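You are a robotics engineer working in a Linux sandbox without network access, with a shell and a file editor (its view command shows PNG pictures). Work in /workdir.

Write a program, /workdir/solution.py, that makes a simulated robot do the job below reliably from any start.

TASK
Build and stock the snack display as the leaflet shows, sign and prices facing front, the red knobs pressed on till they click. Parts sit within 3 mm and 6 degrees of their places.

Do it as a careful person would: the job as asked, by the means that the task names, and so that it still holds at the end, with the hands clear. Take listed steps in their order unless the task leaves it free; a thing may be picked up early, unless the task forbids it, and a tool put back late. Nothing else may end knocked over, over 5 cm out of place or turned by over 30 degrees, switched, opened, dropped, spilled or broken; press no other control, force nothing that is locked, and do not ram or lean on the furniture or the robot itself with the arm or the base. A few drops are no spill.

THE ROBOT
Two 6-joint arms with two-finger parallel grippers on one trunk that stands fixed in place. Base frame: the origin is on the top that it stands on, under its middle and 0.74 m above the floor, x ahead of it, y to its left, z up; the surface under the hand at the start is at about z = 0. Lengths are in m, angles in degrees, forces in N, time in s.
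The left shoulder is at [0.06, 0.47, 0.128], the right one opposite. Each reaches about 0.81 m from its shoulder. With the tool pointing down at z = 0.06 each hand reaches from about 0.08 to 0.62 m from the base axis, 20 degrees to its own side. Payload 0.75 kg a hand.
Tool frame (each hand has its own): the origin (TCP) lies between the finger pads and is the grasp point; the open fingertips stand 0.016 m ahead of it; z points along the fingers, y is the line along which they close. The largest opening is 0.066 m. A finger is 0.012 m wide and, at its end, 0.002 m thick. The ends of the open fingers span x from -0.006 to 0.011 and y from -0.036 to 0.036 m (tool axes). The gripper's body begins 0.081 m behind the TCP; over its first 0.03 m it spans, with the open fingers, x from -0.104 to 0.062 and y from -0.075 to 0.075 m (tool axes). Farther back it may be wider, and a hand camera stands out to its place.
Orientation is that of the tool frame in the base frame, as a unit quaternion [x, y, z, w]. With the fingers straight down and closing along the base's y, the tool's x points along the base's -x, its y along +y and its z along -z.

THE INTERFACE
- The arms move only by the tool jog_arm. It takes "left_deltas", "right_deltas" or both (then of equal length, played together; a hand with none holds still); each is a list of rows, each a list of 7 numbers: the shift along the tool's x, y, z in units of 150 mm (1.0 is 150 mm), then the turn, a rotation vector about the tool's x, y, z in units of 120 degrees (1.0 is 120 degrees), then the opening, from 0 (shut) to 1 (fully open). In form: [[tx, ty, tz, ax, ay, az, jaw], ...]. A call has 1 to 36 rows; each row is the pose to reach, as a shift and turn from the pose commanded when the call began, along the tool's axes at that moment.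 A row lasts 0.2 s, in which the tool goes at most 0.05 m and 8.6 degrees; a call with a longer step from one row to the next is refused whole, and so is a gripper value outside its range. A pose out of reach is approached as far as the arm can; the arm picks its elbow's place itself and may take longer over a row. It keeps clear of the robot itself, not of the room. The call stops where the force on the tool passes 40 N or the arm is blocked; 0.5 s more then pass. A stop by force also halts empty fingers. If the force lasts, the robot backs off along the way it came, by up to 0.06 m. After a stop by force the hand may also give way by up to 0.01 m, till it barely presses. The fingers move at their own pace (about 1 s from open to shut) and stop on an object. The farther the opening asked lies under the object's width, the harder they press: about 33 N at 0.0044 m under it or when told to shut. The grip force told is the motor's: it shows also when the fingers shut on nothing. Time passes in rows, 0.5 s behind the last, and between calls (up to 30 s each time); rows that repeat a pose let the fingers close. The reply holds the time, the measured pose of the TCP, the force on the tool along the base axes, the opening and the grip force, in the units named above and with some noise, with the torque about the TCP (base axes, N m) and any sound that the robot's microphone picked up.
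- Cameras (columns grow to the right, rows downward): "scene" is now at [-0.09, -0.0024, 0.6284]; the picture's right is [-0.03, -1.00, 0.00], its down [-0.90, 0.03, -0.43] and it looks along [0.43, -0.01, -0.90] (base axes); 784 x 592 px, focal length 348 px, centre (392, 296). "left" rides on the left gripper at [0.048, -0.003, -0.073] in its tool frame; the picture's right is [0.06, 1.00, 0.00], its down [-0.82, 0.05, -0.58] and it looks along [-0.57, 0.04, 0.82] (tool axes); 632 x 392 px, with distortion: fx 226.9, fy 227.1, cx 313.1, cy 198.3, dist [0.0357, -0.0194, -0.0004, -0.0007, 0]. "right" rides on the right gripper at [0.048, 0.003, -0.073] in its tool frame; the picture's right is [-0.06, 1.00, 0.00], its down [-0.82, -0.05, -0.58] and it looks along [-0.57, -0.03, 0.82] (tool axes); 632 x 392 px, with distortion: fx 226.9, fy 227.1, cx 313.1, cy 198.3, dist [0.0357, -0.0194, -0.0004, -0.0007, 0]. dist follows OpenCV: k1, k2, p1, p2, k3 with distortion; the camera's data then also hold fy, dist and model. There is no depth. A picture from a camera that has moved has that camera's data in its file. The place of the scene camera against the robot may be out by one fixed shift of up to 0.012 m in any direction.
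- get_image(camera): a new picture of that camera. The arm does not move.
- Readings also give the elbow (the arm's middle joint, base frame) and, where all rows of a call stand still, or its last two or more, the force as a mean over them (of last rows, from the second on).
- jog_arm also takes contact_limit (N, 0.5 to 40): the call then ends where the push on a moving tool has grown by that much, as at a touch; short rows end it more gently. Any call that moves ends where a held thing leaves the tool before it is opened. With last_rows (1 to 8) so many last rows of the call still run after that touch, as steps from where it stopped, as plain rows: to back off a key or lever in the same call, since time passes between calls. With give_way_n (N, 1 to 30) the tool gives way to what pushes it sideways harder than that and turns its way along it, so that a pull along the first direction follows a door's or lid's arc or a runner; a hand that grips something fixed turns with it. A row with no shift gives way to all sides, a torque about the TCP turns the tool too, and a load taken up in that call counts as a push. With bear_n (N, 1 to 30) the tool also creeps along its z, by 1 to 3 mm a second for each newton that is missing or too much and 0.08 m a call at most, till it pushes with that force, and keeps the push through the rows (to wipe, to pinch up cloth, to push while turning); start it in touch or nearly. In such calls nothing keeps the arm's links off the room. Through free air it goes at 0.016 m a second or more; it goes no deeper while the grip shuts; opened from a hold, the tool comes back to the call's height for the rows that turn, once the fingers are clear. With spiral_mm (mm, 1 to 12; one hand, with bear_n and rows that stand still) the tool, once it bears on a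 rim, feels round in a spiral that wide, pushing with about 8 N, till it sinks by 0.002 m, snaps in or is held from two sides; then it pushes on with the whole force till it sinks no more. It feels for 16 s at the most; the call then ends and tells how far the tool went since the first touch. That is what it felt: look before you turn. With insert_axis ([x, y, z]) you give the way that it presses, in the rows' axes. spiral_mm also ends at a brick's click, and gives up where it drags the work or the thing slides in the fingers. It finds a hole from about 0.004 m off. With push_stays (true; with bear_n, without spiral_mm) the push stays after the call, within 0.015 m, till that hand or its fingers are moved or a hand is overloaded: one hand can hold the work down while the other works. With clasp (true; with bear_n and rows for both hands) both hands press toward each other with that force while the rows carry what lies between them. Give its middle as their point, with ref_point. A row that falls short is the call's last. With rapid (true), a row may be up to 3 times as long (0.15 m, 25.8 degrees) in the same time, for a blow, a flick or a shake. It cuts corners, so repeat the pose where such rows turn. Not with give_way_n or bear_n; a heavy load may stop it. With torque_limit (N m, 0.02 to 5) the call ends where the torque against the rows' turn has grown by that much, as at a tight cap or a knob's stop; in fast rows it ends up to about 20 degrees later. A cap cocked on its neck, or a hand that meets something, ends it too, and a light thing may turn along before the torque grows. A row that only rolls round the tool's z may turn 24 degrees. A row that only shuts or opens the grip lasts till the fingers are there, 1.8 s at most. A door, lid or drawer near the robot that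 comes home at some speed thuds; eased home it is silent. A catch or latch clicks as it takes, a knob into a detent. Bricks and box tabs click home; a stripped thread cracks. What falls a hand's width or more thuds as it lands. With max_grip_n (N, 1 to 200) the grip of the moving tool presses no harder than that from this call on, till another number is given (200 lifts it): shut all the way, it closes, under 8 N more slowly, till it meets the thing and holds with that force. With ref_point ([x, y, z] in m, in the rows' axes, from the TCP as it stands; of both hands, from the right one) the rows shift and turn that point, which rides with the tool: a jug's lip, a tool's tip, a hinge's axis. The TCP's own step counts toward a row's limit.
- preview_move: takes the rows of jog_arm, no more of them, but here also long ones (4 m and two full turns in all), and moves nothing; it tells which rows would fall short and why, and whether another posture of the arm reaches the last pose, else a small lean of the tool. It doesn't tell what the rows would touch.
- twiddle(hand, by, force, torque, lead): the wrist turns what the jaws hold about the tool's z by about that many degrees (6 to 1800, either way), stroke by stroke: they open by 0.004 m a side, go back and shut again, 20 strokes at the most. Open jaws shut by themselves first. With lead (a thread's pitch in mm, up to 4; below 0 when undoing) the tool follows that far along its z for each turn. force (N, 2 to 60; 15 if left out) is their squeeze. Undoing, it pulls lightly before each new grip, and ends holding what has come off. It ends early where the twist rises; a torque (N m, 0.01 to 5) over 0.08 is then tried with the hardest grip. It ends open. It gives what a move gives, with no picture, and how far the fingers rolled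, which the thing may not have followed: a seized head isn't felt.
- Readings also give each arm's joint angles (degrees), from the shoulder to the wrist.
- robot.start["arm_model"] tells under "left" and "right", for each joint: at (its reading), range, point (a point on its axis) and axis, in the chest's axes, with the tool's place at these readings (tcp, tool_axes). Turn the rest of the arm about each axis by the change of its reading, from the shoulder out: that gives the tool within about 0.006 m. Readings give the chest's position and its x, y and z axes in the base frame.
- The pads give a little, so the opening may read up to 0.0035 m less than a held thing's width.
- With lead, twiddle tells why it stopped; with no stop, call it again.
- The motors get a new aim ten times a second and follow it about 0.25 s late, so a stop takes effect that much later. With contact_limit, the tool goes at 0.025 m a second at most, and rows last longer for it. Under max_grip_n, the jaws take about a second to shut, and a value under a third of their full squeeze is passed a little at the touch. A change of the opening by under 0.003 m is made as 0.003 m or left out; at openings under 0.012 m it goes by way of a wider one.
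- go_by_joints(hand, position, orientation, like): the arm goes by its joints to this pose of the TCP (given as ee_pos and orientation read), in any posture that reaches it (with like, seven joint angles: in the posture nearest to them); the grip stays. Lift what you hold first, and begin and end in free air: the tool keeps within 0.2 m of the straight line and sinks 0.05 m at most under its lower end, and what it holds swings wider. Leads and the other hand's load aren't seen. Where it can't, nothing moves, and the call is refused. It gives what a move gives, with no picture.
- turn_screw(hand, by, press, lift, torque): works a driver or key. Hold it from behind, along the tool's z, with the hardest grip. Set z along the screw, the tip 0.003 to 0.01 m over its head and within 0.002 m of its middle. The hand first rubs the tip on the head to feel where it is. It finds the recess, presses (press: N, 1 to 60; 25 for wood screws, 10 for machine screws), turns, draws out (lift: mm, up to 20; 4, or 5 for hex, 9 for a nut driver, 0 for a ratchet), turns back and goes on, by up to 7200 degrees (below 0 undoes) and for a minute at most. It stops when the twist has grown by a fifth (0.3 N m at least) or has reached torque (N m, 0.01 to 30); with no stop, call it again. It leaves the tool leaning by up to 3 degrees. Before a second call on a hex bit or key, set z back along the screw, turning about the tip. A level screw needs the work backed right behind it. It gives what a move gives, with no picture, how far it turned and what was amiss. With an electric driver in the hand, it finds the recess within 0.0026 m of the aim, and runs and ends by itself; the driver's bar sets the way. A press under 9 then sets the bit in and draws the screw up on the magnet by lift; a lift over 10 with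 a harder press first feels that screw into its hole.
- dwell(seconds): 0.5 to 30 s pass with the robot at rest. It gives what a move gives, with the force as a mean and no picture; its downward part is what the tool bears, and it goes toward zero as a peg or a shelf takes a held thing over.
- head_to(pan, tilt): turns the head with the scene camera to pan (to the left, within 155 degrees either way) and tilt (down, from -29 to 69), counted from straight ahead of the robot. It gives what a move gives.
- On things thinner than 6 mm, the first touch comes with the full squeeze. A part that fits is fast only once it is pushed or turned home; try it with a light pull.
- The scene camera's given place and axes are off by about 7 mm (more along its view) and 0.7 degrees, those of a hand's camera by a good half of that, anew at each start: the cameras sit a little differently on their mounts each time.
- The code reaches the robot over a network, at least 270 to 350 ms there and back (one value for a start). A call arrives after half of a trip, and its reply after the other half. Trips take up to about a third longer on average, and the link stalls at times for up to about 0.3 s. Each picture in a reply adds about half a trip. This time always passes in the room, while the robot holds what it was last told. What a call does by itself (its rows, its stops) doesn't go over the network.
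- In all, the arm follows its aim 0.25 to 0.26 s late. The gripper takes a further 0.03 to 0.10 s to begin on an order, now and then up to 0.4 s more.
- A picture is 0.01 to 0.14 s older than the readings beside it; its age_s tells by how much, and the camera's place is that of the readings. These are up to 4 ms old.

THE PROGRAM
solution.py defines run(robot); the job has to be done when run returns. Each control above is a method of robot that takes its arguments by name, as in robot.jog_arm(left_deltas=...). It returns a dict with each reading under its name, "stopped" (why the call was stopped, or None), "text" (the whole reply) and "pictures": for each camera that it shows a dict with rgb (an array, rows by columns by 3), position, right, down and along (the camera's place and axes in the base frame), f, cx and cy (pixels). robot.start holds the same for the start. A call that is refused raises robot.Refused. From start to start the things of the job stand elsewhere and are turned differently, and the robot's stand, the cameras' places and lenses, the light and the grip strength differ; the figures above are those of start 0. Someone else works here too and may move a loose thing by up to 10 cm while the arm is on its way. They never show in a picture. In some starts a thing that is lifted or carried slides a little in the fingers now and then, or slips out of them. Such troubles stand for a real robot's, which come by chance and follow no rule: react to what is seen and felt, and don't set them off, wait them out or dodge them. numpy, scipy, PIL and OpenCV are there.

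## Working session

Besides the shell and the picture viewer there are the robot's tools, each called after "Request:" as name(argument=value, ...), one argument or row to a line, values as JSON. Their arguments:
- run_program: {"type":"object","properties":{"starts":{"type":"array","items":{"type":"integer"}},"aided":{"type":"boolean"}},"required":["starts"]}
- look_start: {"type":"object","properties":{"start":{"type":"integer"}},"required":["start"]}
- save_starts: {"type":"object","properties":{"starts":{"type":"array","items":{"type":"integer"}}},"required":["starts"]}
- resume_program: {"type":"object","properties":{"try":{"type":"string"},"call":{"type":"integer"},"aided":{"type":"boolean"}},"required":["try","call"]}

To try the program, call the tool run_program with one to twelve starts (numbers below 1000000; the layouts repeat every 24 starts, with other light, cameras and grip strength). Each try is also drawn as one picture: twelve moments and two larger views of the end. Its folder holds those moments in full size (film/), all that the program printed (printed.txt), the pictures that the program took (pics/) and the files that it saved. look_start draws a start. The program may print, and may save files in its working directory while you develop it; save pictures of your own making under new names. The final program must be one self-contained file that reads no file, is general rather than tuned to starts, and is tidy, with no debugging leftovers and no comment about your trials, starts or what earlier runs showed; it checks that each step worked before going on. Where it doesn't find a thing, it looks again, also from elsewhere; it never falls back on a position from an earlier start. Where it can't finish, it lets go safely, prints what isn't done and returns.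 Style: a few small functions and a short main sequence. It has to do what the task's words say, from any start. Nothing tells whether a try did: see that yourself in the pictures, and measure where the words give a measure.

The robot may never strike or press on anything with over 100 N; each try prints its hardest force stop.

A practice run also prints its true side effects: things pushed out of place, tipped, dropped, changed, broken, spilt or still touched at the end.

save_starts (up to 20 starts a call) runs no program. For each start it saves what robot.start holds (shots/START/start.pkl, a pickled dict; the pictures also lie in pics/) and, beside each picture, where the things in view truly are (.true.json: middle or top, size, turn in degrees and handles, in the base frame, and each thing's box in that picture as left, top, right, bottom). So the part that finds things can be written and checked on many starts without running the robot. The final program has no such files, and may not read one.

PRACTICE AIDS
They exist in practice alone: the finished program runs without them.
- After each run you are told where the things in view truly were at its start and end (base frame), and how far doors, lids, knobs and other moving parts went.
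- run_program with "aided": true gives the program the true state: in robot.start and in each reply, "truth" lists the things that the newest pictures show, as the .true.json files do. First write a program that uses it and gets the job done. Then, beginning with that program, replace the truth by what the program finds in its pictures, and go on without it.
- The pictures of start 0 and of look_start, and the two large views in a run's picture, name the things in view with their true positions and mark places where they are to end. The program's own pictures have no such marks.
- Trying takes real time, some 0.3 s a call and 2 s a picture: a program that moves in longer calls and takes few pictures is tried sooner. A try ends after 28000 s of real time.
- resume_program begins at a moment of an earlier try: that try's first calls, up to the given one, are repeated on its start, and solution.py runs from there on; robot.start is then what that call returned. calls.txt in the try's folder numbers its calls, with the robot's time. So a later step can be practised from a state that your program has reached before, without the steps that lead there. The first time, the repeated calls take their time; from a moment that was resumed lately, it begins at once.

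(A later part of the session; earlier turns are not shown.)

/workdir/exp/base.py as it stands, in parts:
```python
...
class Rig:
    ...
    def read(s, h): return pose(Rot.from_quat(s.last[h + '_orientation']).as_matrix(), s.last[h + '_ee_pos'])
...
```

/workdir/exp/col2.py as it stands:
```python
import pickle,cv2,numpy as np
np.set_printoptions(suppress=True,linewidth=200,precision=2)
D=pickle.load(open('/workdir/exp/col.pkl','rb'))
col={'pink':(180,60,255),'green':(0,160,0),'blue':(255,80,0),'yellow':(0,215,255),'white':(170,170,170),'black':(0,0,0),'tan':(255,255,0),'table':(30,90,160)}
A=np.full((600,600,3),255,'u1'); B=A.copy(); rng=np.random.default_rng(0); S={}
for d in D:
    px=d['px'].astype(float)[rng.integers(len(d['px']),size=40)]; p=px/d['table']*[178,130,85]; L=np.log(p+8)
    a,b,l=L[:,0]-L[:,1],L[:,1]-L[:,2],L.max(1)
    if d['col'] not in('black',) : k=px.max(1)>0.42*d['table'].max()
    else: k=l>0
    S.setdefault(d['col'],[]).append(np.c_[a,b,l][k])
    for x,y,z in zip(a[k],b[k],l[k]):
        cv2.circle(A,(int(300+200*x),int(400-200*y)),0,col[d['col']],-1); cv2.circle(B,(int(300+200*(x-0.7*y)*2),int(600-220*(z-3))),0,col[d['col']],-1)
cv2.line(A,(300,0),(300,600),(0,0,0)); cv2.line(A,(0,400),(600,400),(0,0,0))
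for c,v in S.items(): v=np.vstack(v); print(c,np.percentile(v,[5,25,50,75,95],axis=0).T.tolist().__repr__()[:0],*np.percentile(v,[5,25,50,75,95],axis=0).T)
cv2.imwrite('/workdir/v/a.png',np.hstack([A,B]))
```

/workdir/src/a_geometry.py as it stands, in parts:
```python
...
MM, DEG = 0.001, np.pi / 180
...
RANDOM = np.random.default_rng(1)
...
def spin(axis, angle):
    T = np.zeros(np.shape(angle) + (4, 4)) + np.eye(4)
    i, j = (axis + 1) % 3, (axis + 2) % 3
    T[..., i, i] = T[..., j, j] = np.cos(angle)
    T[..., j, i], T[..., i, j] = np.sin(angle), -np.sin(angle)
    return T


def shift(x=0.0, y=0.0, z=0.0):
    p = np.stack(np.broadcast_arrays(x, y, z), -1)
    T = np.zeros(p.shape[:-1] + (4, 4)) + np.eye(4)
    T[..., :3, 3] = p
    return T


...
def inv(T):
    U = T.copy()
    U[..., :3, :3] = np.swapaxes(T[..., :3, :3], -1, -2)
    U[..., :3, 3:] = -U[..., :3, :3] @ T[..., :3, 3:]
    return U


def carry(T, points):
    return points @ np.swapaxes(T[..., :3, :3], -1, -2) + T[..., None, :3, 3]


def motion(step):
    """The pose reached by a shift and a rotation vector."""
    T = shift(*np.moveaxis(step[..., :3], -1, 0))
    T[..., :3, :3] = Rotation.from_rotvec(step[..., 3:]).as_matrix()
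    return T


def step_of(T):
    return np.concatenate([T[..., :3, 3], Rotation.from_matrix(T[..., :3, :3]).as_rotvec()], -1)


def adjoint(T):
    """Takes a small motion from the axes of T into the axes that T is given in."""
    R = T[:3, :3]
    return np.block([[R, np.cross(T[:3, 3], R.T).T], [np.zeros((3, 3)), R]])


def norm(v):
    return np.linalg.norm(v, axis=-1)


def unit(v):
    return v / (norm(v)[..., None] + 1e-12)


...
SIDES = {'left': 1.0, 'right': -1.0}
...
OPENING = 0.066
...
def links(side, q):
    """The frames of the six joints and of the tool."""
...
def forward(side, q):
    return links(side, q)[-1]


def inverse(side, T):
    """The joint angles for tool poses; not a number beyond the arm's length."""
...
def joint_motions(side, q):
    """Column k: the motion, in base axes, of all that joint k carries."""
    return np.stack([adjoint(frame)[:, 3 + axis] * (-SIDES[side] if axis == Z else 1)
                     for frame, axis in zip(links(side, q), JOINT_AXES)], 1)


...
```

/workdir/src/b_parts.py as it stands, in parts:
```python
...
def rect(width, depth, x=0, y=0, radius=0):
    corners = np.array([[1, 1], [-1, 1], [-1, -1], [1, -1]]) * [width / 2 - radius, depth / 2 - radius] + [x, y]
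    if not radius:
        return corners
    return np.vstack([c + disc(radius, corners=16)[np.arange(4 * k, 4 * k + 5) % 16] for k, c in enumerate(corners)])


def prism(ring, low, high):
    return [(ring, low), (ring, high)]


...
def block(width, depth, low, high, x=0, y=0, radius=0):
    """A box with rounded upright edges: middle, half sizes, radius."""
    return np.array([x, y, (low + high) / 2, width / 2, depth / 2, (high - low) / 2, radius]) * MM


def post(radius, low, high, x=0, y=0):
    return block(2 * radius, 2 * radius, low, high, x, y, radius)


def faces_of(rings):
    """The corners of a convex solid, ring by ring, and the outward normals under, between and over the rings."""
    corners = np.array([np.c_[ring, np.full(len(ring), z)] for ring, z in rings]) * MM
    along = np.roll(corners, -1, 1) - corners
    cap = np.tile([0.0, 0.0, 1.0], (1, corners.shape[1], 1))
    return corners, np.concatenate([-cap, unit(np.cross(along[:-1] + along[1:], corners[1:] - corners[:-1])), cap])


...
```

```bash
cd /workdir
sed -i 's/^JOINT_LOW = .*/JOINT_LOW = np.array([-55, -60, 28, -168, 12, -168]) * DEG/; s/^JOINT_HIGH = .*/JOINT_HIGH = np.array([74.5, 66, 146, 168, 118, 168]) * DEG/' src/a_geometry.py
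cat > src/c_belief.py <<'E'
# ---------------------------------------------------------------- what is believed: one Kalman filter over all frames

class Filter:
    """The covariance of the errors of all frames, each of which owns six or more slots."""

    SIZE = 200

    def __init__(self):
        self.cov, self.frames, self.used = np.zeros((self.SIZE, self.SIZE)), [], 0

    def enrol(self, frame, count):
        self.frames.append(frame)
        self.used += count
        return slice(self.used - count, self.used)

    def update(self, rows, information, pull):
        """Takes in a measurement of rows @ errors, in information form."""
        spread = self.cov @ rows.T
        gain = spread @ np.linalg.inv(np.eye(len(rows)) + information @ rows @ spread)
        self.cov -= gain @ information @ spread.T
        self.cov = (self.cov + self.cov.T) / 2
        errors = gain @ pull
        for frame in self.frames:
            frame.correct(errors)

    def relation(self, frame, viewer):
        """The pose of frame as seen from viewer, how it depends on the errors, and its covariance."""
        T = frame.pose()
        rows = adjoint(inv(T)) @ (frame.sensitivity() - (viewer.sensitivity() if viewer else 0))
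        return inv(viewer.pose()) @ T if viewer else T, rows, rows @ self.cov @ rows.T


def doubt(xy, z, tilt, yaw):
    """A covariance from standard deviations in mm and degrees."""
    return np.diag(np.square([xy * MM, xy * MM, z * MM, tilt * DEG, tilt * DEG, yaw * DEG]))


class Frame:
    """An uncertain pose on a parent frame, or in the room."""

    def __init__(self, belief, parent, local, cov):
        self.belief, self.parent, self.local = belief, parent, local
        self.slots = belief.enrol(self, 6)
        self.loosen(cov)

    def base(self):
        return self.parent.pose() if self.parent else np.eye(4)

    def inherited(self):
        return self.parent.sensitivity() if self.parent else np.zeros((6, Filter.SIZE))

    def pose(self):
        return self.base() @ self.local

    def sensitivity(self):
        rows = self.inherited()
        rows[:, self.slots] += adjoint(self.pose())
        return rows

    def correct(self, errors):
        self.local = self.local @ motion(errors[self.slots])

    def loosen(self, cov, axes=None):
        """Adds doubt, given along the frame's own axes or along those of a pose in the room."""
        A = np.eye(6) if axes is None else adjoint(inv(self.pose()) @ axes)
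        self.belief.cov[self.slots, self.slots] += A @ cov @ A.T

    def fade(self, share):
        self.belief.cov[self.slots] *= share
        self.belief.cov[:, self.slots] *= share

    def reset(self, parent, local, cov, axes=None):
        self.parent, self.local = parent, local
        self.fade(0)
        self.loosen(cov, axes)

    def attach(self, parent):
        """Lets the frame ride on another parent from now on."""
        local, rows, _ = self.belief.relation(self, parent)
        change = np.eye(Filter.SIZE)
        change[self.slots] = rows
        self.belief.cov = change @ self.belief.cov @ change.T
        self.parent, self.local = parent, local

    def pin(self, viewer, target, cov):
        """Takes in that the frame stands at the target pose on viewer, within cov."""
        T, rows, _ = self.belief.relation(self, viewer)
        information = np.linalg.inv(cov)
        self.belief.update(rows, information, information @ step_of(inv(T) @ target))


class Tool(Frame):
    """The true pose of a hand: each joint is off by a constant and sags with its load; a small rest changes with posture."""

    REST = doubt(0.6, 0.6, 0.2, 0.2)

    def __init__(self, belief, side, q):
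        self.side, self.q, self.faults = side, q, np.zeros(12)
        super().__init__(belief, None, np.eye(4), self.REST)
        self.fault_slots = slice(belief.used, belief.used + 12)
        belief.used += 12
        belief.cov[self.fault_slots, self.fault_slots] = np.diag(np.square(np.r_[[1.3] * 6, 0, 0.15, 0.2, 0.5, 0.5, 0] * DEG))

    def influence(self, q):
        frames, motions = links(self.side, q), joint_motions(self.side, q)
        weights = [(6, frames[2]), (6, frames[4]), (5, frames[5] @ shift(z=0.1))]
        load = sum(newtons * np.r_[0, 0, -1, np.cross(T[:3, 3], [0, 0, -1])] @ motions * (np.arange(6) < carriers)
                   for (newtons, T), carriers in zip(weights, (2, 3, 6)))
        return np.c_[np.eye(6), np.diag(load)]

    def offsets(self, q):
        return self.influence(q) @ self.faults

    def base(self):
        return forward(self.side, self.q + self.offsets(self.q))

    def inherited(self):
        rows = np.zeros((6, Filter.SIZE))
        rows[:, self.fault_slots] = joint_motions(self.side, self.q) @ self.influence(self.q)
        return rows

    def correct(self, errors):
        super().correct(errors)
        self.faults = self.faults + errors[self.fault_slots]

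    def move_to(self, q):
        share = np.exp(-norm(q - self.q) / (50 * DEG))
        self.q, self.local = q, motion(share * step_of(self.local))
        self.fade(share)
        self.loosen((1 - share ** 2) * self.REST)

    def reading_for(self, T):
        """The joint readings at which the hand truly stands at T."""
        q = inverse(self.side, T @ inv(self.local))
        return q - self.offsets(q - self.offsets(q))


class Part(Frame):
    def __init__(self, belief, kind, colour):
        super().__init__(belief, None, np.eye(4), np.zeros((6, 6)))
        self.kind, self.colour, self.shape = kind, colour, SHAPES[kind]
        self.known, self.seated, self.print_votes = False, False, 0.0

    def __str__(self):
        return f'{self.colour} {self.kind}' if self.colour in COLUMNS else self.kind

    def middle(self):
        return carry(self.pose(), self.shape.middle[None])[0]

    def stand(self, T, xy, yaw):
        """Puts the part on the table, with doubt only about where and how turned."""
        self.known, self.seated, self.parent, self.local = True, False, None, T
        self.reset(None, T, doubt(xy, 0.2, 0.15, yaw), shift(*self.middle()))


E
cat > src/d_vision.py <<'E'
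# ---------------------------------------------------------------- pictures, and the fit of an outline to them

TABLE_RGB = np.array([178, 130, 85], np.float32)
# Each colour as ramps (rises from, to; falls from, to) over hue in degrees, chroma and log brightness.
ANY = (-1e4, -1e3, 1e3, 1e4)
TINTS = {
    'pink': ((-60, -45, -10, 0), (0.25, 0.5, 1.4, 1.7), ANY),
    'red': ((-12, -4, 18, 30), (0.65, 1.0, 8, 9), ANY),
    'yellow': ((60, 68, 92, 100), (0.6, 0.9, 8, 9), ANY),
    'green': ((100, 112, 155, 170), (0.25, 0.45, 8, 9), ANY),
    'blue': ((180, 195, 245, 260), (0.1, 0.3, 8, 9), ANY),
    'white': (ANY, (-2, -1, 0.16, 0.26), (4.65, 4.95, 8, 9)),
    'black': (ANY, (-2, -1, 0.16, 0.28), (0, 1, 4.8, 5.1)),
    'tan': ((54, 62, 78, 88), (0.18, 0.3, 0.75, 1.0), (4.0, 4.4, 8, 9)),
    'table': ((28, 38, 54, 62), (0.2, 0.3, 0.65, 0.8), (3.9, 4.3, 8, 9)),
}


def ramp(values, a, b, c, d):
    return np.clip(np.minimum((values - a) / (b - a), (d - values) / (d - c)), 0, 1)


def hue_chroma_light(rgb):
    log = np.log(rgb + 8)
    a, b = log[..., 0] - log[..., 1] - 0.02, log[..., 1] - log[..., 2] - 0.05
    return (np.arctan2(b, a) / DEG + 90) % 360 - 90, np.hypot(a, b), log.max(-1)


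def lookup(image, pixels):
    """Interpolates an image at a table of pixels."""
    pixels = pixels.astype(np.float32)
    return cv2.remap(image, pixels[..., 0], pixels[..., 1], cv2.INTER_LINEAR, borderMode=cv2.BORDER_REPLICATE)


def pose_of_picture(data):
    return pose(Rotation.from_matrix(np.array([data['right'], data['down'], data['along']]).T), data['position'])


class Picture:
    """An undistorted picture, balanced so that the table has its usual colour."""

    def __init__(self, data, camera):
        self.camera, self.focal, self.centre = camera, data['f'], np.array([data['cx'], data['cy']])
        rgb = data['rgb']
        if 'dist' in data:
            lens, plain = (np.array([[self.focal, 0, data['cx']], [0, fy, data['cy']], [0, 0, 1]]) for fy in (data['fy'], self.focal))
            maps = cv2.initUndistortRectifyMap(lens, np.array(data['dist']), None, plain, rgb.shape[1::-1], cv2.CV_32FC1)
            rgb = cv2.remap(rgb, *maps, cv2.INTER_CUBIC, borderMode=cv2.BORDER_REPLICATE)
        rgb = cv2.GaussianBlur(rgb.astype(np.float32), (0, 0), 0.7)
        hue, chroma, light = hue_chroma_light(rgb[::4, ::4] * camera.gain)
        wood = (abs(hue - 52) < 18) & (abs(chroma - 0.48) < 0.22) & (light > 4.3) & (rgb[::4, ::4, 0] < 245)
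        if wood.mean() > 0.12:
            camera.gain = TABLE_RGB / np.median(rgb[::4, ::4][wood], 0)
        self.rgb, self.size = rgb * camera.gain, np.array(rgb.shape[1::-1])
        self.colours = hue_chroma_light(cv2.GaussianBlur(self.rgb, (0, 0), 0.7))
        ray = unit(TABLE_RGB)
        self.vivid = 2 * self.rgb - (self.rgb @ ray)[..., None] * ray
        self.covered, self.cache = np.zeros(rgb.shape[:2], np.uint8), {}

    def tint(self, colour):
        """How much each pixel looks like the colour."""
        if colour not in self.cache:
            self.cache[colour] = np.prod([ramp(v, *r) for v, r in zip(self.colours, TINTS[colour])], 0).astype(np.float32)
        return self.cache[colour]

    def softened(self, colour, scale):
        if (colour, scale) not in self.cache:
            self.cache[colour, scale] = cv2.GaussianBlur(np.dstack([self.vivid, self.tint(colour)]), (0, 0), 0.5 * scale)
        return self.cache[colour, scale]

    def project(self, points):
        return self.centre + self.focal * points[..., :2] / np.maximum(points[..., 2:], 0.01)

    def shows(self, pixels, border=5):
        inside = np.all((pixels > border) & (pixels < self.size - 1 - border), -1)
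        column, row = np.moveaxis(np.where(inside[..., None], pixels, 0).round().astype(int), -1, 0)
        return inside & (self.covered[row, column] == 0)


def contrast(a, b):
    """Colour difference, as it would be in good light."""
    return norm(a - b) * 200 / (70 + (a + b).sum(-1) / 6)


def behind(planes, eye, points, margin):
    """Which points a convex solid, grown by margin, hides from the eye."""
    slope = (points - eye) @ planes[:, :3].T + 1e-12
    share = (planes[:, 3] + margin - planes[:, :3] @ eye) / slope
    return np.where(slope < 0, share, 0).max(1).clip(0) < np.where(slope > 0, share, 1).min(1).clip(None, 1)


class Outline:
    """The points of a shape's edges that a picture can show, with their pixels and outward normals."""

    def __init__(self, picture, shape, M, screens=(), gap=3.0):
        eye = inv(M)[:3, 3]
        facing = (shape.normals * (eye - shape.points)[:, None]).sum(-1) > 0
        rim = facing[:, 0] != facing[:, 1]
        k = np.nonzero(rim | (facing.all(1) & shape.sharp))[0]
        seen = carry(M, shape.points[k])
        along = picture.project(seen + shape.steps[k] @ M[:3, :3].T) - picture.project(seen)
        walked = np.floor(np.cumsum(np.minimum(norm(along) / gap, 1)))
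        keep = (np.diff(walked, prepend=0) > 0) & (seen[:, Z] > 0.02)
        k, seen, along = k[keep], seen[keep], along[keep]
        keep = np.ones(len(k), bool)
        for planes in shape.planes:
            keep &= ~behind(planes, eye, shape.points[k], -0.2 * MM)
        self.whole = max(keep.sum(), 1)
        keep &= picture.shows(picture.project(seen))
        for planes, N, margin in screens:
            keep[keep] = ~behind(planes, N[:3, 3], carry(N, seen[keep]), margin)
        k, seen, along = k[keep], seen[keep], along[keep]
        self.points, self.pixels, self.outer = shape.points[k], picture.project(seen), rim[k] & shape.painted[k]
        across = unit(along)[:, ::-1] * [1, -1]
        outward = picture.project(seen + MM * shape.normals[k].sum(1) @ M[:3, :3].T) - self.pixels
        self.normals = across * np.where((across * outward).sum(1) < 0, -1, 1)[:, None]
        ray = np.c_[self.normals, -(self.normals * seen[:, :2]).sum(1) / seen[:, Z]] * picture.focal / seen[:, 2:] @ M[:3, :3]
        self.slopes = np.c_[ray, np.cross(self.points, ray)]
        if not shape.turns:
            self.slopes[:, 5] = 0

    def __len__(self):
        return len(self.points)


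def agreement(picture, colour, outline, poses, scale):
    """For each pose, how well the outline lies on edges that have the part's colour inside."""
    pixels = picture.project(carry(poses, outline.points))
    inner, outer = (lookup(picture.softened(colour, scale), pixels + s * (scale + 0.4) * outline.normals) for s in (-1, 1))
    edge = contrast(inner[..., :3], outer[..., :3])
    edge /= edge + 30
    marks = np.where(outline.outer, edge * (0.3 + 0.7 * inner[..., 3]) + 0.6 * (inner[..., 3] - outer[..., 3]), 0.8 * edge)
    return np.where(picture.shows(pixels, 2), marks, 0.25).mean(-1)


def search(picture, shape, colour, M, cov, screens, draws=500):
    """Narrows a cloud of poses, drawn from the doubt about M, down on the best agreement; returns the step from M."""
    values, vectors = np.linalg.eigh(cov)
    root = vectors * np.sqrt(values.clip(0))
    mean, spread = np.zeros(6), np.eye(6) * 2.0
    for _ in range(7):
        outline = Outline(picture, shape, M @ motion(root @ mean), screens, 4.0)
        if len(outline) < 8:
            break
        scatter = np.median(norm(outline.slopes @ root @ np.linalg.cholesky(spread)))
        if scatter < 0.6:
            break
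        cloud = RANDOM.multivariate_normal(mean, spread, draws, method='cholesky')
        thickness = picture.focal * 2 * np.median(shape.blocks[:, 3:5].min(1)) / carry(M, shape.middle[None])[0, Z]
        scale = int(2 ** np.clip(np.round(np.log2(min(scatter / 2.5, thickness / 4))), 0, 3))
        marks = agreement(picture, colour, outline, M @ motion(cloud @ root.T), scale) - 0.004 * (cloud ** 2).sum(1)
        best = cloud[np.argsort(-marks)[:draws // 25]]
        weights = np.linspace(1, 0.1, len(best)) ** 2
        mean = np.average(best, 0, weights)
        spread = 1.3 * np.cov(best.T, aweights=weights) + 0.06 * spread
    return root @ mean


def nearest_edges(picture, outline, reach):
    """How far along its normal each outline point finds an edge, and how clear that is."""
    offsets = np.arange(-reach - 1.5, reach + 1.6, 0.5)
    lines = outline.pixels[:, None] + offsets[:, None] * outline.normals[:, None]
    beside = (outline.normals[:, ::-1] * [1, -1])[:, None]
    profile = sum(lookup(picture.vivid, lines + k * beside) for k in (-1, 0, 1)) / 3
    rise = norm(profile[:, 4:] - profile[:, :-4])
    before, here, after = rise[:, :-2], rise[:, 1:-1], rise[:, 2:]
    strength = contrast(profile[:, 5:-1], profile[:, 1:-5]) * (here >= before) * (here > after)
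    at = np.arange(len(outline)), (strength / (strength + 25) * np.exp(-0.5 * (offsets[3:-3] / (0.6 * reach)) ** 2)).argmax(1)
    between = (before[at] - after[at]) / (before[at] - 2 * here[at] + after[at] - 1e-6)
    return offsets[3:-3][at[1]] + 0.25 * between.clip(-1, 1), ((strength[at] - 5) / 15).clip(0, 1)


class Fit:
    """The pose near M in which a shape's outline matches a picture, and what that tells beyond the prior."""

    NOISE, SWELL, FLOOR = 0.7, 0.3, doubt(0.12, 0.12, 0.08, 0.08)

    def __init__(self, picture, shape, colour, M, cov, screens=(), draws=500):
        self.step = search(picture, shape, colour, M, cov, screens, draws) if draws else np.zeros(6)
        self.quality = self.shown = self.count = 0
        for reach in (4, 3, 2, 2):
            self.outline = outline = Outline(picture, shape, M @ motion(self.step), screens)
            if len(outline) < 8:
                return
            weights = self.settle(outline, *nearest_edges(picture, outline, reach), reach, cov)
        self.pose = M @ motion(self.step)
        self.count, self.shown, self.edges = len(outline), len(outline) / outline.whole, weights.mean()
        inside = lookup(picture.tint(colour), (outline.pixels - 2 * outline.normals)[None])[0]
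        self.paint = inside[outline.outer].mean() if outline.outer.any() else 0.5
        self.quality = self.edges * min(1, 0.3 + self.paint)
        self.surprise = self.step @ np.linalg.solve(cov + np.linalg.inv(self.information + 1e-3 * np.eye(6)), self.step)

    def settle(self, outline, distances, clarity, reach, cov):
        """Robust least squares on the edges; all outer edges may swell together, as blur and glare make them."""
        slopes = np.c_[outline.slopes, outline.outer]
        aims = distances + outline.slopes @ self.step
        swell = 0.0
        for _ in range(5):
            weights = clarity / (1 + ((aims - slopes @ np.r_[self.step, swell]) / (0.45 * reach)) ** 2) ** 2
            H, b = (slopes.T * weights) @ slopes / self.NOISE ** 2, (slopes.T * weights) @ aims / self.NOISE ** 2
            H[6, 6] += self.SWELL ** -2
            information, pull = H[:6, :6] - np.outer(H[6, :6], H[6, :6]) / H[6, 6], b[:6] - H[6, :6] * b[6] / H[6, 6]
            self.step = cov @ np.linalg.solve(np.eye(6) + information @ cov, pull)
            swell = (b[6] - H[6, :6] @ self.step) / H[6, 6]
        damping = np.linalg.inv(np.eye(6) + information @ self.FLOOR)
        self.information, self.pull = damping @ information, damping @ pull
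        return weights


E
cat > src/e_world.py <<'E'
# ---------------------------------------------------------------- the things in the room, and the survey that finds them

def balls(rows):
    return np.array(rows, float) * MM


PALM_BALLS = balls([(-2, y, -92, 21) for y in (-60, -36, -12, 12, 36, 60)] + [
    (-14, 0, -113, 31), (20, 0, -97, 12), (34, 0, -85, 9), (52, 0, -82, 13), (-74, 0, -112, 29), (-98, 0, -112, 28),
    (-50, 0, -122, 22), (-5, 0, -155, 40), (0, 0, -200, 42)])
FINGER_BALLS = balls([(x, 1, 15, 1) for x in (1, 5, 9.5)] + [(x, 2.9, 8, 2.3) for x in (-1, 4.5, 10)]
                     + [(x, 5, 0, 3.5) for x in (-2.5, 4, 10.5)] + [(x, 7.5, -10, 5) for x in (-5, 3, 11)]
                     + [(x, 10.8, -22, 7) for x in (-7.5, 2, 11.5)] + [(x, 14, -35, 9.5) for x in (-11, 1, 12)]
                     + [(x, 18, z, 13) for x in (-16, 0, 15) for z in (-52, -68)])
BODY_BLOCKS = np.array([post(45, 0, 30), post(32, 0, 700)]
                       + [b for s in (-1, 1) for b in (post(105, 0, 25, 60, s * 470), post(70, 0, 165, 60, s * 470), block(160, 110, 0, 60, -70, s * 470))])
RESTING = {kind: [np.eye(4)] + [spin(axis, angle * DEG) for axis, angle in others] for kind, others in {
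    'plinth': (), 'mast': [(X, 91)], 'header': [(X, 90), (X, -90), (X, 180)], 'knob': [(X, 105)], 'riser': [(X, 90)],
    'shelf': [(X, 90), (X, 180)], 'bag': [(X, 90), (Y, 90)], 'tag': [(X, 90), (X, -90), (X, 180), (Y, 90), (Y, -90)]}.items()}


def finger_frames(width):
    return [shift(y=width / 2), np.diag([1.0, -1, 1, 1]) @ shift(y=width / 2)]


def arm_balls(side, q, width):
    """Middles and radii of balls that hold an arm; the palm's come first, then the fingers', then the links'."""
    frames = links(side, q)
    hand = np.vstack([PALM_BALLS[:, :3]] + [carry(T, FINGER_BALLS[:, :3]) for T in finger_frames(width)])
    forearm, upper = np.outer(np.linspace(0, 0.26, 7), [0, 0, 1]), np.array([[0, 0, 0.08], [0, 0, 0.15], [0, 0, 0.22], [0, 0, 0.29]])
    return (np.concatenate([carry(frames[-1], hand), carry(frames[2], forearm), carry(frames[1], upper)], -2),
            np.r_[PALM_BALLS[:, 3], FINGER_BALLS[:, 3], FINGER_BALLS[:, 3], np.full(11, 0.04)])


def lay(shape, T):
    """Shifts a turned shape so that it rests on the table, its middle over the origin."""
    middle = carry(T, shape.middle[None])[0]
    return shift(-middle[X], -middle[Y], -carry(T, shape.corners)[:, Z].min()) @ T


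class Camera(Frame):
    def __init__(self, belief, parent, local, cov):
        super().__init__(belief, parent, local, cov)
        self.nominal, self.gain = local, np.ones(3, np.float32)


class World:
    def __init__(self, joints, pictures):
        self.belief = belief = Filter()
        self.tools = {side: Tool(belief, side, joints[side]) for side in SIDES}
        self.widths = dict.fromkeys(SIDES, OPENING)
        self.cameras = {side: Camera(belief, tool, inv(tool.pose()) @ pose_of_picture(pictures[side]), doubt(3, 4, 0.4, 0.4))
                        for side, tool in self.tools.items()}
        self.cameras['scene'] = Camera(belief, None, pose_of_picture(pictures['scene']), doubt(8, 10, 0.7, 0.7))
        self.parts = [Part(belief, *entry) for entry in KIT]
        self.plinth, self.leaflet_foot = self.parts[0], None

    def known(self, but=()):
        return [part for part in self.parts if part.known and part not in but]

    def picture(self, name, data):
        camera = self.cameras[name]
        picture = Picture(data, camera)
        if camera.parent:
            camera.parent.move_to(inverse(name, pose_of_picture(data) @ inv(camera.nominal)))
        else:
            self.cover_robot(picture)
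        return picture

    def cover_robot(self, picture):
        """Marks the pixels of the scene picture that the robot may fill."""
        M = inv(picture.camera.pose())
        for side, tool in self.tools.items():
            middles, radii = arm_balls(side, tool.q, self.widths[side])
            for seen, radius in zip(carry(M, middles), radii):
                if seen[Z] > 0.1:
                    cv2.circle(picture.covered, picture.project(seen).astype(int), int(picture.focal * (radius + 0.012) / seen[Z]), 1, -1)
        for x, y, z, dx, dy, dz, radius in np.delete(BODY_BLOCKS, 1, 0):
            corners = faces_of(prism(rect(2 * dx, 2 * dy, x, y, radius) / MM, 0, 2 * dz / MM))[0].reshape(-1, 3)
            cv2.fillConvexPoly(picture.covered, cv2.convexHull(picture.project(carry(M, corners)).astype(np.int32)), 1)

    def screens(self, picture, part):
        """The convex solids that may stand between the camera and a part."""
        C, found = picture.camera.pose(), []
        for other in self.known([part]):
            N = inv(other.pose()) @ C
            if part is None or norm(other.middle() - part.middle()) < 0.4:
                axes = np.vstack([np.eye(3), -np.eye(3)])
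                found += [(np.c_[axes, axes @ b[:3] + np.tile(b[3:6], 2)], N, -0.4 * MM) for b in other.shape.blocks]
        tool = picture.camera.parent
        if tool:
            found += [(FINGER.planes[0], np.linalg.inv(T) @ picture.camera.local, 1.0 * MM) for T in finger_frames(self.widths[tool.side])]
        return found

    def fit(self, picture, part, draws=500):
        M, _, cov = self.belief.relation(part, picture.camera)
        return Fit(picture, part.shape, part.colour, M, cov, self.screens(picture, part), draws)

    def accept(self, picture, part, fit):
        self.belief.update(self.belief.relation(part, picture.camera)[1], fit.information, fit.pull)


def on_table(picture, pixels):
    C = picture.camera.pose()
    rays = np.c_[(pixels - picture.centre) / picture.focal, np.ones(len(pixels))] @ C[:3, :3].T
    return C[:3, 3] - rays * C[Z, 3] / rays[:, 2:]


def find_leaflet(picture):
    """The pixels of the two ends of the leaflet's foot: the near edge of the large white patch beyond the parts."""
    cell = 4 * MM
    grid = np.stack(np.meshgrid(np.arange(0.4, 1.0, cell), np.arange(-0.6, 0.6, cell), [0], indexing='ij'), -1)[:, :, 0]
    pixels = picture.project(carry(inv(picture.camera.pose()), grid))
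    white = lookup(picture.tint('white') + picture.tint('black'), pixels) * picture.shows(pixels) > 0.5
    white = cv2.morphologyEx(white.astype(np.uint8), cv2.MORPH_CLOSE, np.ones((3, 3)))
    _, labels, stats, _ = cv2.connectedComponentsWithStats(cv2.morphologyEx(white, cv2.MORPH_OPEN, np.ones((5, 5))))
    bright = [lookup(picture.tint('white'), pixels)[labels == k].sum() * (stats[k, 1] + stats[k, 3] > 0.45 / cell) for k in range(1, len(stats))]
    if not bright or max(bright) * cell ** 2 < 0.02:
        return None
    hull = cv2.convexHull(grid[labels == 1 + np.argmax(bright)][:, :2].astype(np.float32))[:, 0]
    a, b = min(zip(hull, np.roll(hull, -1, 0)), key=lambda ends: ends[1][Y] - ends[0][Y] + 2 * abs(ends[1][X] - ends[0][X]) + 2 * ends[0][X])
    ends = hull[abs((hull - a) @ (unit(b - a)[::-1] * [1, -1])) < 0.02]
    ends = a + np.outer(np.sort((ends - a) @ unit(b - a))[[0, -1]], unit(b - a))
    return picture.project(carry(inv(picture.camera.pose()), np.c_[ends, [0, 0]]))


def leaflet_block(world):
    """The pose and block that hold the leaning leaflet."""
    left, right = on_table(*world.leaflet_foot)
    T = shift(*(left + right) / 2) @ spin(Z, np.arctan2(*(right - left)[1::-1])) @ spin(X, -18 * DEG)
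    return T, block(norm(right - left) / MM + 30, 150, -5, 325, y=70)


def free_table(world, step):
    """A grid over the table top."""
    grid = np.stack(np.meshgrid(np.arange(-0.08, 0.72, step), np.arange(-0.62, 0.62, step), [0]), -1).reshape(-1, 3)
    if world.leaflet_foot:
        T, b = leaflet_block(world)
        local = carry(inv(T), grid)
        grid = grid[(abs(local[:, X]) > b[3] + 0.2 * local[:, Y]) | (local[:, Y] < -0.012)]
    return grid


def likely_poses(picture, evidence, shape, resting, grid, count):
    """The places and turns on the table in which the shape covers the most evidence."""
    M = inv(picture.camera.pose())
    samples = shape.points[RANDOM.choice(len(shape.points), 60)] * 0.85 + shape.middle * 0.15
    found = []
    for k, rest in enumerate(resting):
        rest = lay(shape, rest)
        middles = picture.project(carry(M, grid + carry(rest, shape.middle[None])))
        near = lookup(cv2.dilate(cv2.blur(evidence, (3, 3)), np.ones((9, 9))), middles[:len(middles) // 2 * 2].reshape(2, -1, 2)).ravel() > 0.3
        places = grid[:len(near)][near & picture.shows(middles[:len(near)])]
        places = places[RANDOM.permutation(len(places))[:2500]]
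        turns = [0] if not shape.turns and not k else np.arange(0, 360 if k or shape.turns == 1 else 180, 10) * DEG
        for T in spin(Z, turns) @ rest if len(places) else ():
            pixels = picture.project(carry(M, places[:, None] + carry(T, samples)))
            marks = (lookup(evidence, pixels) * picture.shows(pixels)).mean(1)
            found += [(marks[i], shift(*places[i]) @ T) for i in np.argsort(-marks)[:60]]
    chosen = []
    for mark, T in sorted(found, key=lambda entry: -entry[0]):
        if mark < 0.08 or len(chosen) == count:
            break
        if all(norm(carry(T, shape.middle[None]) - carry(U, shape.middle[None])) > 0.012 or norm(step_of(inv(U) @ T)[3:]) > 25 * DEG for U in chosen):
            chosen.append(T)
    return chosen


def erase(image, picture, part):
    for hull in part.shape.hulls:
        ring = cv2.convexHull(picture.project(carry(inv(picture.camera.pose()) @ part.pose(), hull)).round().astype(np.int32))
        cv2.fillConvexPoly(image, ring, 0)
        cv2.polylines(image, [ring], True, 0, 3)


def detect(world, picture, part, upright=True):
    """Looks for a part anywhere on the table, among the pixels that no known part explains."""
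    evidence = picture.tint(part.colour) - picture.tint('table')
    positive = evidence.clip(0)
    for other in world.known():
        erase(positive, picture, other)
    evidence = positive + evidence.clip(None, 0)
    screens, C, fits = world.screens(picture, None), picture.camera.pose(), []
    grid = free_table(world, 0.008 if part.kind == 'plinth' else 0.004)
    for T in likely_poses(picture, evidence, part.shape, RESTING[part.kind][:1 if upright else None], grid, 5):
        A = adjoint(inv(T) @ shift(*carry(T, part.shape.middle[None])[0]))
        fit = Fit(picture, part.shape, part.colour, inv(C) @ T, A @ doubt(4, 1.5, 0.4, 7) @ A.T, screens, 150)
        if fit.count:
            fresh = lookup(positive, (fit.outline.pixels - 2 * fit.outline.normals)[None])[0][fit.outline.outer].mean()
            fits.append((fit.edges * min(1, 1.5 * fresh) * min(1, 0.4 + fit.shown), fit))
    mark, fit = max(fits, key=lambda entry: entry[0], default=(0, None))
    part.mark = mark
    if mark < 0.2:
        return False
    T = C @ fit.pose
    rest = min((lay(part.shape, R) for R in RESTING[part.kind]), key=lambda R: norm(R[Z, :3] - T[Z, :3]))
    turn = T[:3, :3] @ rest[:3, :3].T
    part.stand(shift(*carry(T, part.shape.middle[None])[0, :2]) @ spin(Z, np.arctan2(turn[Y, X], turn[X, X])) @ rest, 30, 20)
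    world.accept(picture, part, retarget(fit, inv(C) @ part.pose()))
    return True


def retarget(fit, M):
    """States a fit's finding relative to another prior pose."""
    fit.pull = fit.pull - fit.information @ (fit.step - step_of(inv(M) @ fit.pose))
    return fit


E
cat > exp/lib.py <<'E'
import json,glob,pickle,time,sys
for f in sorted(glob.glob('/workdir/src/[a-y]_*.py')): exec(compile(open(f).read(),f,'exec'))
np.set_printoptions(suppress=True,linewidth=200,precision=2)
def kind_of(n):
    k='shelf' if 'shelf' in n else 'knob' if 'knob' in n else [k for k in SHAPES if k in n][0]
    return k,{'plinth':'black','header':'yellow','shelf':'white','mast':'tan','riser':'tan','knob':'red'}.get(k,n.split()[0])
def readpose(r,h): return pose(Rotation.from_quat(r[h+'_orientation']),r[h+'_ee_pos'])
def loadpic(f): return dict(json.load(open(f[:-4]+'.json')),rgb=cv2.imread(f)[:,:,::-1].copy())
def truth_of(s):
    T={}
    for c in ('scene','left','right'):
        for t in json.load(open(f'/workdir/shots/{s%24}/pics/000_{c}.true.json'))['things']: T[(t['name'],tuple(t['centre']))]=t
    return list(T.values())
def overlay(w,p,parts=None,k=1):
    im=cv2.resize(np.clip(p.rgb[:,:,::-1],0,255).astype('u1'),None,fx=k,fy=k,interpolation=cv2.INTER_CUBIC)
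    for a in parts or w.known():
        for u in Outline(p,a.shape,inv(p.camera.pose())@a.pose(),w.screens(p,a)).pixels: cv2.circle(im,tuple(np.round((u+.5)*k-.5).astype(int)),0 if k<3 else 1,(255,255,0) if a.colour!='white' else (255,0,0),-1)
    return im
E
cat > exp/det.py <<'E'
exec(open('/workdir/exp/lib.py').read())
ims=[]
for s in map(int,sys.argv[1:]):
    st=pickle.load(open(f'/workdir/shots/{s}/start.pkl','rb')); w=World({h:inverse(h,readpose(st,h)) for h in SIDES},st['pictures']); t0=time.time()
    p=w.picture('scene',st['pictures']['scene']); foot=find_leaflet(p)
    if foot is not None: w.leaflet_foot=(p,foot)
    for a in w.parts: detect(w,p,a)
    o=[]
    for a in w.parts:
        T=[t for t in truth_of(s) if kind_of(t['name'])==(a.kind,a.colour)]
        if not a.known: o.append(f'{a}:MISS({a.mark:.2f})'); continue
        if not T: o.append(f'{a}:?({a.mark:.2f})'); continue
        t=min(T,key=lambda t:norm(a.middle()[:2]-t['centre'][:2])); d=norm(a.middle()[:2]-t['centre'][:2])*1000; y=np.arctan2(a.pose()[1,0],a.pose()[0,0])/DEG-t['yaw']
        y=0 if not a.shape.turns else (y+180)%360-180 if a.shape.turns==1 else (y+90)%180-90
        if d>22 or abs(y)>10 or a.mark<0.45: o.append(f'{a}:{d:.0f}mm,{y:.0f}d({a.mark:.2f})')
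    print(s,'%.1fs'%(time.time()-t0),'leaf',None if foot is None else on_table(p,foot)[:,:2].ravel(),*o)
    im=overlay(w,p); im[p.covered>0]//=2
    if foot is not None: cv2.line(im,*[tuple(u.astype(int)) for u in foot],(0,0,255))
    ims.append(im[100:500,60:720])
if len(ims)<=4: cv2.imwrite('/workdir/v/a.jpg',np.vstack([np.hstack(ims[i:i+2]) for i in range(0,len(ims),2)]),[1,90])
E
python exp/det.py 0 2 8 12
```

```text
0 5.3s leaf [ 0.48 -0.17  0.48 -0.39] shelf:906mm,69d(0.24) shelf:1045mm,41d(0.22) blue tag:?(0.81) knob:?(0.78) knob:?(0.76)
2 5.5s leaf [ 0.53 -0.14  0.53 -0.44] header:65mm,-21d(0.25) shelf:822mm,65d(0.38) blue bag:27mm,58d(0.30) blue tag:?(0.74) knob:?(0.80) knob:?(0.76)
8 6.2s leaf [ 0.49 -0.07  0.48 -0.49] pink tag:27mm,28d(0.36) blue tag:?(0.74) knob:?(0.74) knob:?(0.72) mast:MISS(0.07) mast:MISS(0.08) riser:MISS(0.10) riser:MISS(0.07)
12 6.2s leaf [ 0.53 -0.08  0.52 -0.51] pink tag:17mm,-46d(0.44) blue tag:?(0.73) knob:?(0.75) knob:?(0.75) mast:MISS(0.09) mast:MISS(0.08)
```

View /workdir/v/a.jpg

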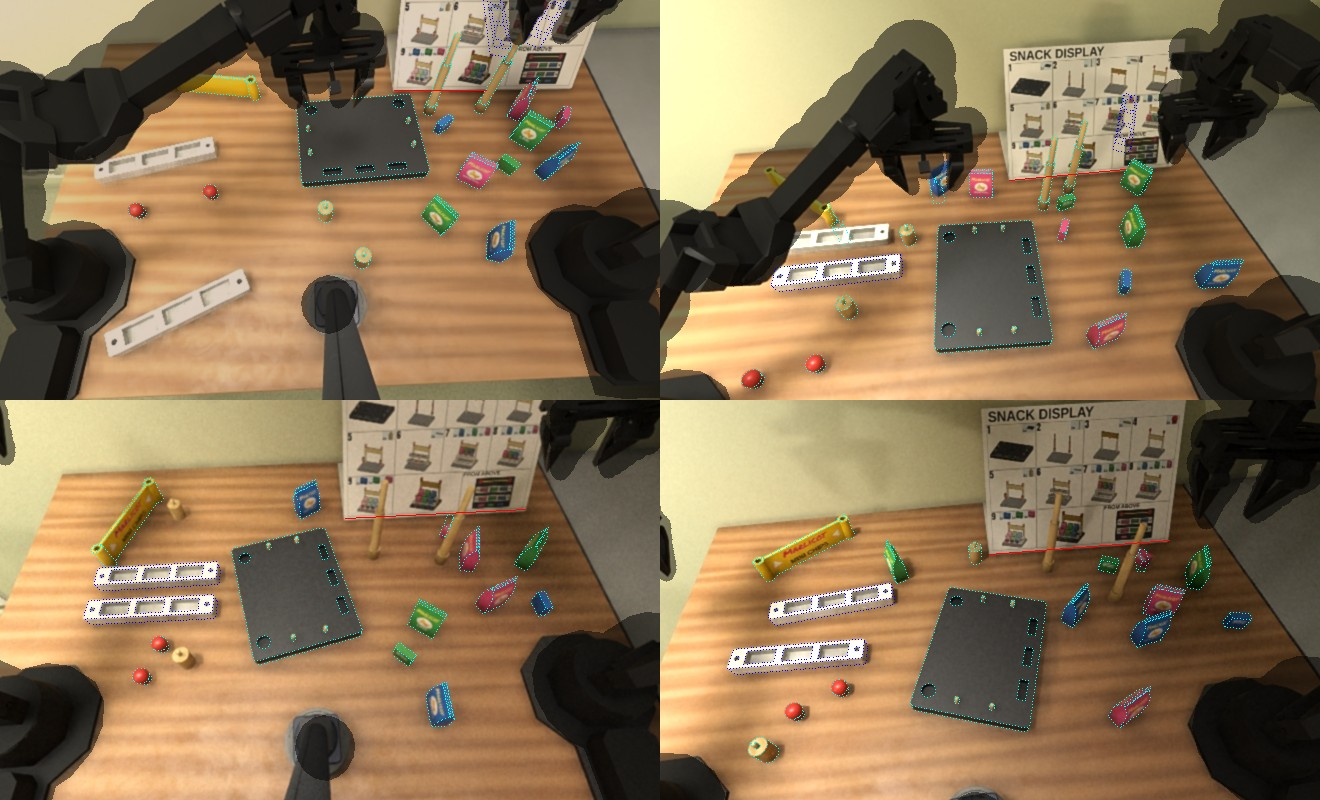

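```bash
cd /workdir; python - <<'E'
import pickle,numpy as np
np.set_printoptions(suppress=True,linewidth=200,precision=2)
D=pickle.load(open('/workdir/exp/col.pkl','rb'))
def ab(px):
    L=np.log(px.astype(float)+8); return np.c_[L[:,0]-L[:,1],L[:,1]-L[:,2]]
for cam in ('scene','right'):
  for s in range(0,24,1 if cam=='scene' else 3):
    g=lambda k:[d['px'] for d in D if d['s']==s and d['cam']==cam and d['kind']==k]
    o={}
    for k in ('plinth','shelf','table','mast','riser'):
        if g(k):
            px=np.vstack(g(k)); px=px[px.max(1)>(45 if k=='plinth' else 70)]
            if len(px): o[k]=np.median(ab(px),0); o[k+'v']=np.median(px.max(1))
    n=o.get('plinth',np.zeros(2)); hu=lambda k:'%s %3.0f %.2f v%3.0f'%(k,np.degrees(np.arctan2(*(o[k]-n)[::-1])),np.hypot(*(o[k]-n)),o[k+'v']) if k in o else ''
    print(cam[0],s,'n',n,o.get('plinthv'),'w',o.get('shelf'),o.get('shelfv'),hu('table'),hu('mast'),hu('riser'))
E
```

```text
s 0 n [-0.02  0.01] 82.0 w [0.   0.01] 255.0 table  53 0.42 v211 mast  65 0.43 v190 riser  69 0.37 v246
s 1 n [0.04 0.08] 65.0 w [0.07 0.12] 210.0 table  50 0.41 v177 mast  64 0.42 v141 riser  64 0.43 v209
s 2 n [-0.01  0.  ] 77.0 w [0.01 0.06] 181.0 table  51 0.44 v153 mast  65 0.53 v142 riser  63 0.60 v126
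s 3 n [-0.03  0.03] 70.0 w [0.   0.07] 201.0 table  50 0.42 v175 mast  63 0.46 v143 riser  62 0.46 v169
s 4 n [0.05 0.06] 76.0 w [0.06 0.09] 227.0 table  50 0.42 v183 mast  65 0.45 v186 riser  66 0.38 v235
s 5 n [0.04 0.05] 66.0 w [0.06 0.11] 202.0 table  51 0.44 v150 mast  63 0.47 v144 riser  66 0.41 v207
s 6 n [0.04 0.05] 77.0 w [0.05 0.08] 223.0 table  51 0.43 v181 mast  66 0.41 v185 riser  66 0.38 v233
s 7 n [0.05 0.08] 66.0 w [0.07 0.12] 209.0 table  50 0.43 v158 mast  63 0.45 v147 riser  62 0.48 v160
s 8 n [-0.01  0.01] 71.0 w [0.01 0.07] 170.0 table  50 0.44 v142 mast  63 0.53 v135 riser  64 0.55 v138
s 9 n [0.04 0.06] 81.0 w [0.05 0.1 ] 218.0 table  51 0.42 v190 mast  65 0.47 v176 riser  64 0.47 v176
s 10 n [0.   0.03] 68.0 w [0.02 0.06] 231.0 table  50 0.42 v174 mast  64 0.44 v155 riser  64 0.48 v179
s 11 n [0.08 0.1 ] 77.0 w [0.08 0.13] 232.0 table  51 0.42 v202 mast  64 0.46 v168 riser  66 0.49 v188
s 12 n [0.04 0.05] 58.0 w [0.05 0.1 ] 159.0 table  51 0.43 v133 mast  63 0.53 v102 riser  62 0.57 v111
s 13 n [0.01 0.03] 85.0 w [0.03 0.07] 221.0 table  51 0.42 v196 mast  65 0.42 v187 riser  64 0.46 v204
s 14 n [0.   0.07] 50.0 w [0.02 0.09] 166.0 table  48 0.43 v113 mast  62 0.53 v113 riser  61 0.49 v126
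s 15 n [0.03 0.  ] 78.0 w [0.04 0.04] 194.0 table  50 0.42 v186 mast  64 0.50 v160 riser  64 0.47 v185
s 16 n [0.04 0.04] 63.0 w [0.04 0.08] 219.0 table  51 0.43 v169 mast  67 0.45 v154 riser  62 0.51 v154
s 17 n [0.   0.05] 60.0 w [0.02 0.07] 196.0 table  51 0.43 v155 mast  65 0.44 v162 riser  65 0.43 v188
s 18 n [0.   0.08] 61.0 w [0.02 0.12] 178.5 table  51 0.43 v156 mast  65 0.44 v155 riser  65 0.42 v172
s 19 n [0.   0.06] 62.0 w [0.02 0.11] 200.0 table  49 0.43 v158 mast  61 0.46 v139 riser  62 0.50 v162
s 20 n [-0.03  0.01] 70.0 w [0.   0.07] 189.0 table  50 0.44 v154 mast  65 0.46 v147 riser  60 0.58 v134
s 21 n [0.01 0.06] 65.0 w [0.03 0.08] 190.0 table  50 0.43 v155 mast  65 0.44 v164 riser  64 0.47 v162
s 22 n [-0.03  0.01] 65.0 w [0.   0.06] 187.0 table  49 0.41 v154 mast  61 0.49 v140 riser  60 0.55 v150
s 23 n [0.07 0.11] 60.0 w [0.09 0.15] 196.0 table  50 0.43 v146 mast  65 0.45 v129 riser  64 0.46 v155
r 0 n [0. 0.] None w None None table  51 0.43 v203 mast  63 0.51 v187 
r 3 n [-0.01  0.04] 88.0 w None None table  50 0.40 v171 mast  65 0.43 v188 riser  62 0.47 v172
r 6 n [0. 0.] None w None None table  50 0.51 v159 mast  61 0.49 v182 
r 9 n [0. 0.] None w None None table  56 0.41 v178 mast  70 0.44 v211 
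r 12 n [0. 0.] None w None None table  55 0.38 v176 mast  67 0.55 v147 
r 15 n [0.02 0.01] 90.0 w None None table  50 0.40 v176 mast  65 0.46 v201 
r 18 n [-0.01  0.06] 77.0 w [0.   0.05] 197.0 table  48 0.41 v139 mast  64 0.42 v178 
r 21 n [0.02 0.08] 100.0 w None None table  51 0.41 v190 mast  66 0.42 v243 riser  60 0.45 v215
```

```bash
cd /workdir; cat > exp/tint.py <<'E'
exec(open('/workdir/exp/lib.py').read())
ims=[]
for s in map(int,sys.argv[1:]):
    st=pickle.load(open(f'/workdir/shots/{s}/start.pkl','rb')); w=World({h:inverse(h,readpose(st,h)) for h in SIDES},st['pictures'])
    p=w.picture('scene',st['pictures']['scene']); print(s,p.camera.gain)
    h,c,l=p.colours; im=cv2.applyColorMap(np.clip((h-40)*255/35,0,255).astype('u1'),cv2.COLORMAP_JET); im[c<0.2]=0
    ims.append(im[100:500,60:720])
cv2.imwrite('/workdir/v/a.jpg',np.vstack([np.hstack(ims[i:i+2]) for i in range(0,len(ims),2)]),[1,85])
E
python exp/tint.py 0 20 8 12
```

```text
0 [0.87 0.81 0.75]
20 [1.08 1.01 0.94]
8 [1.16 1.1  1.04]
12 [1.25 1.25 1.24]
```

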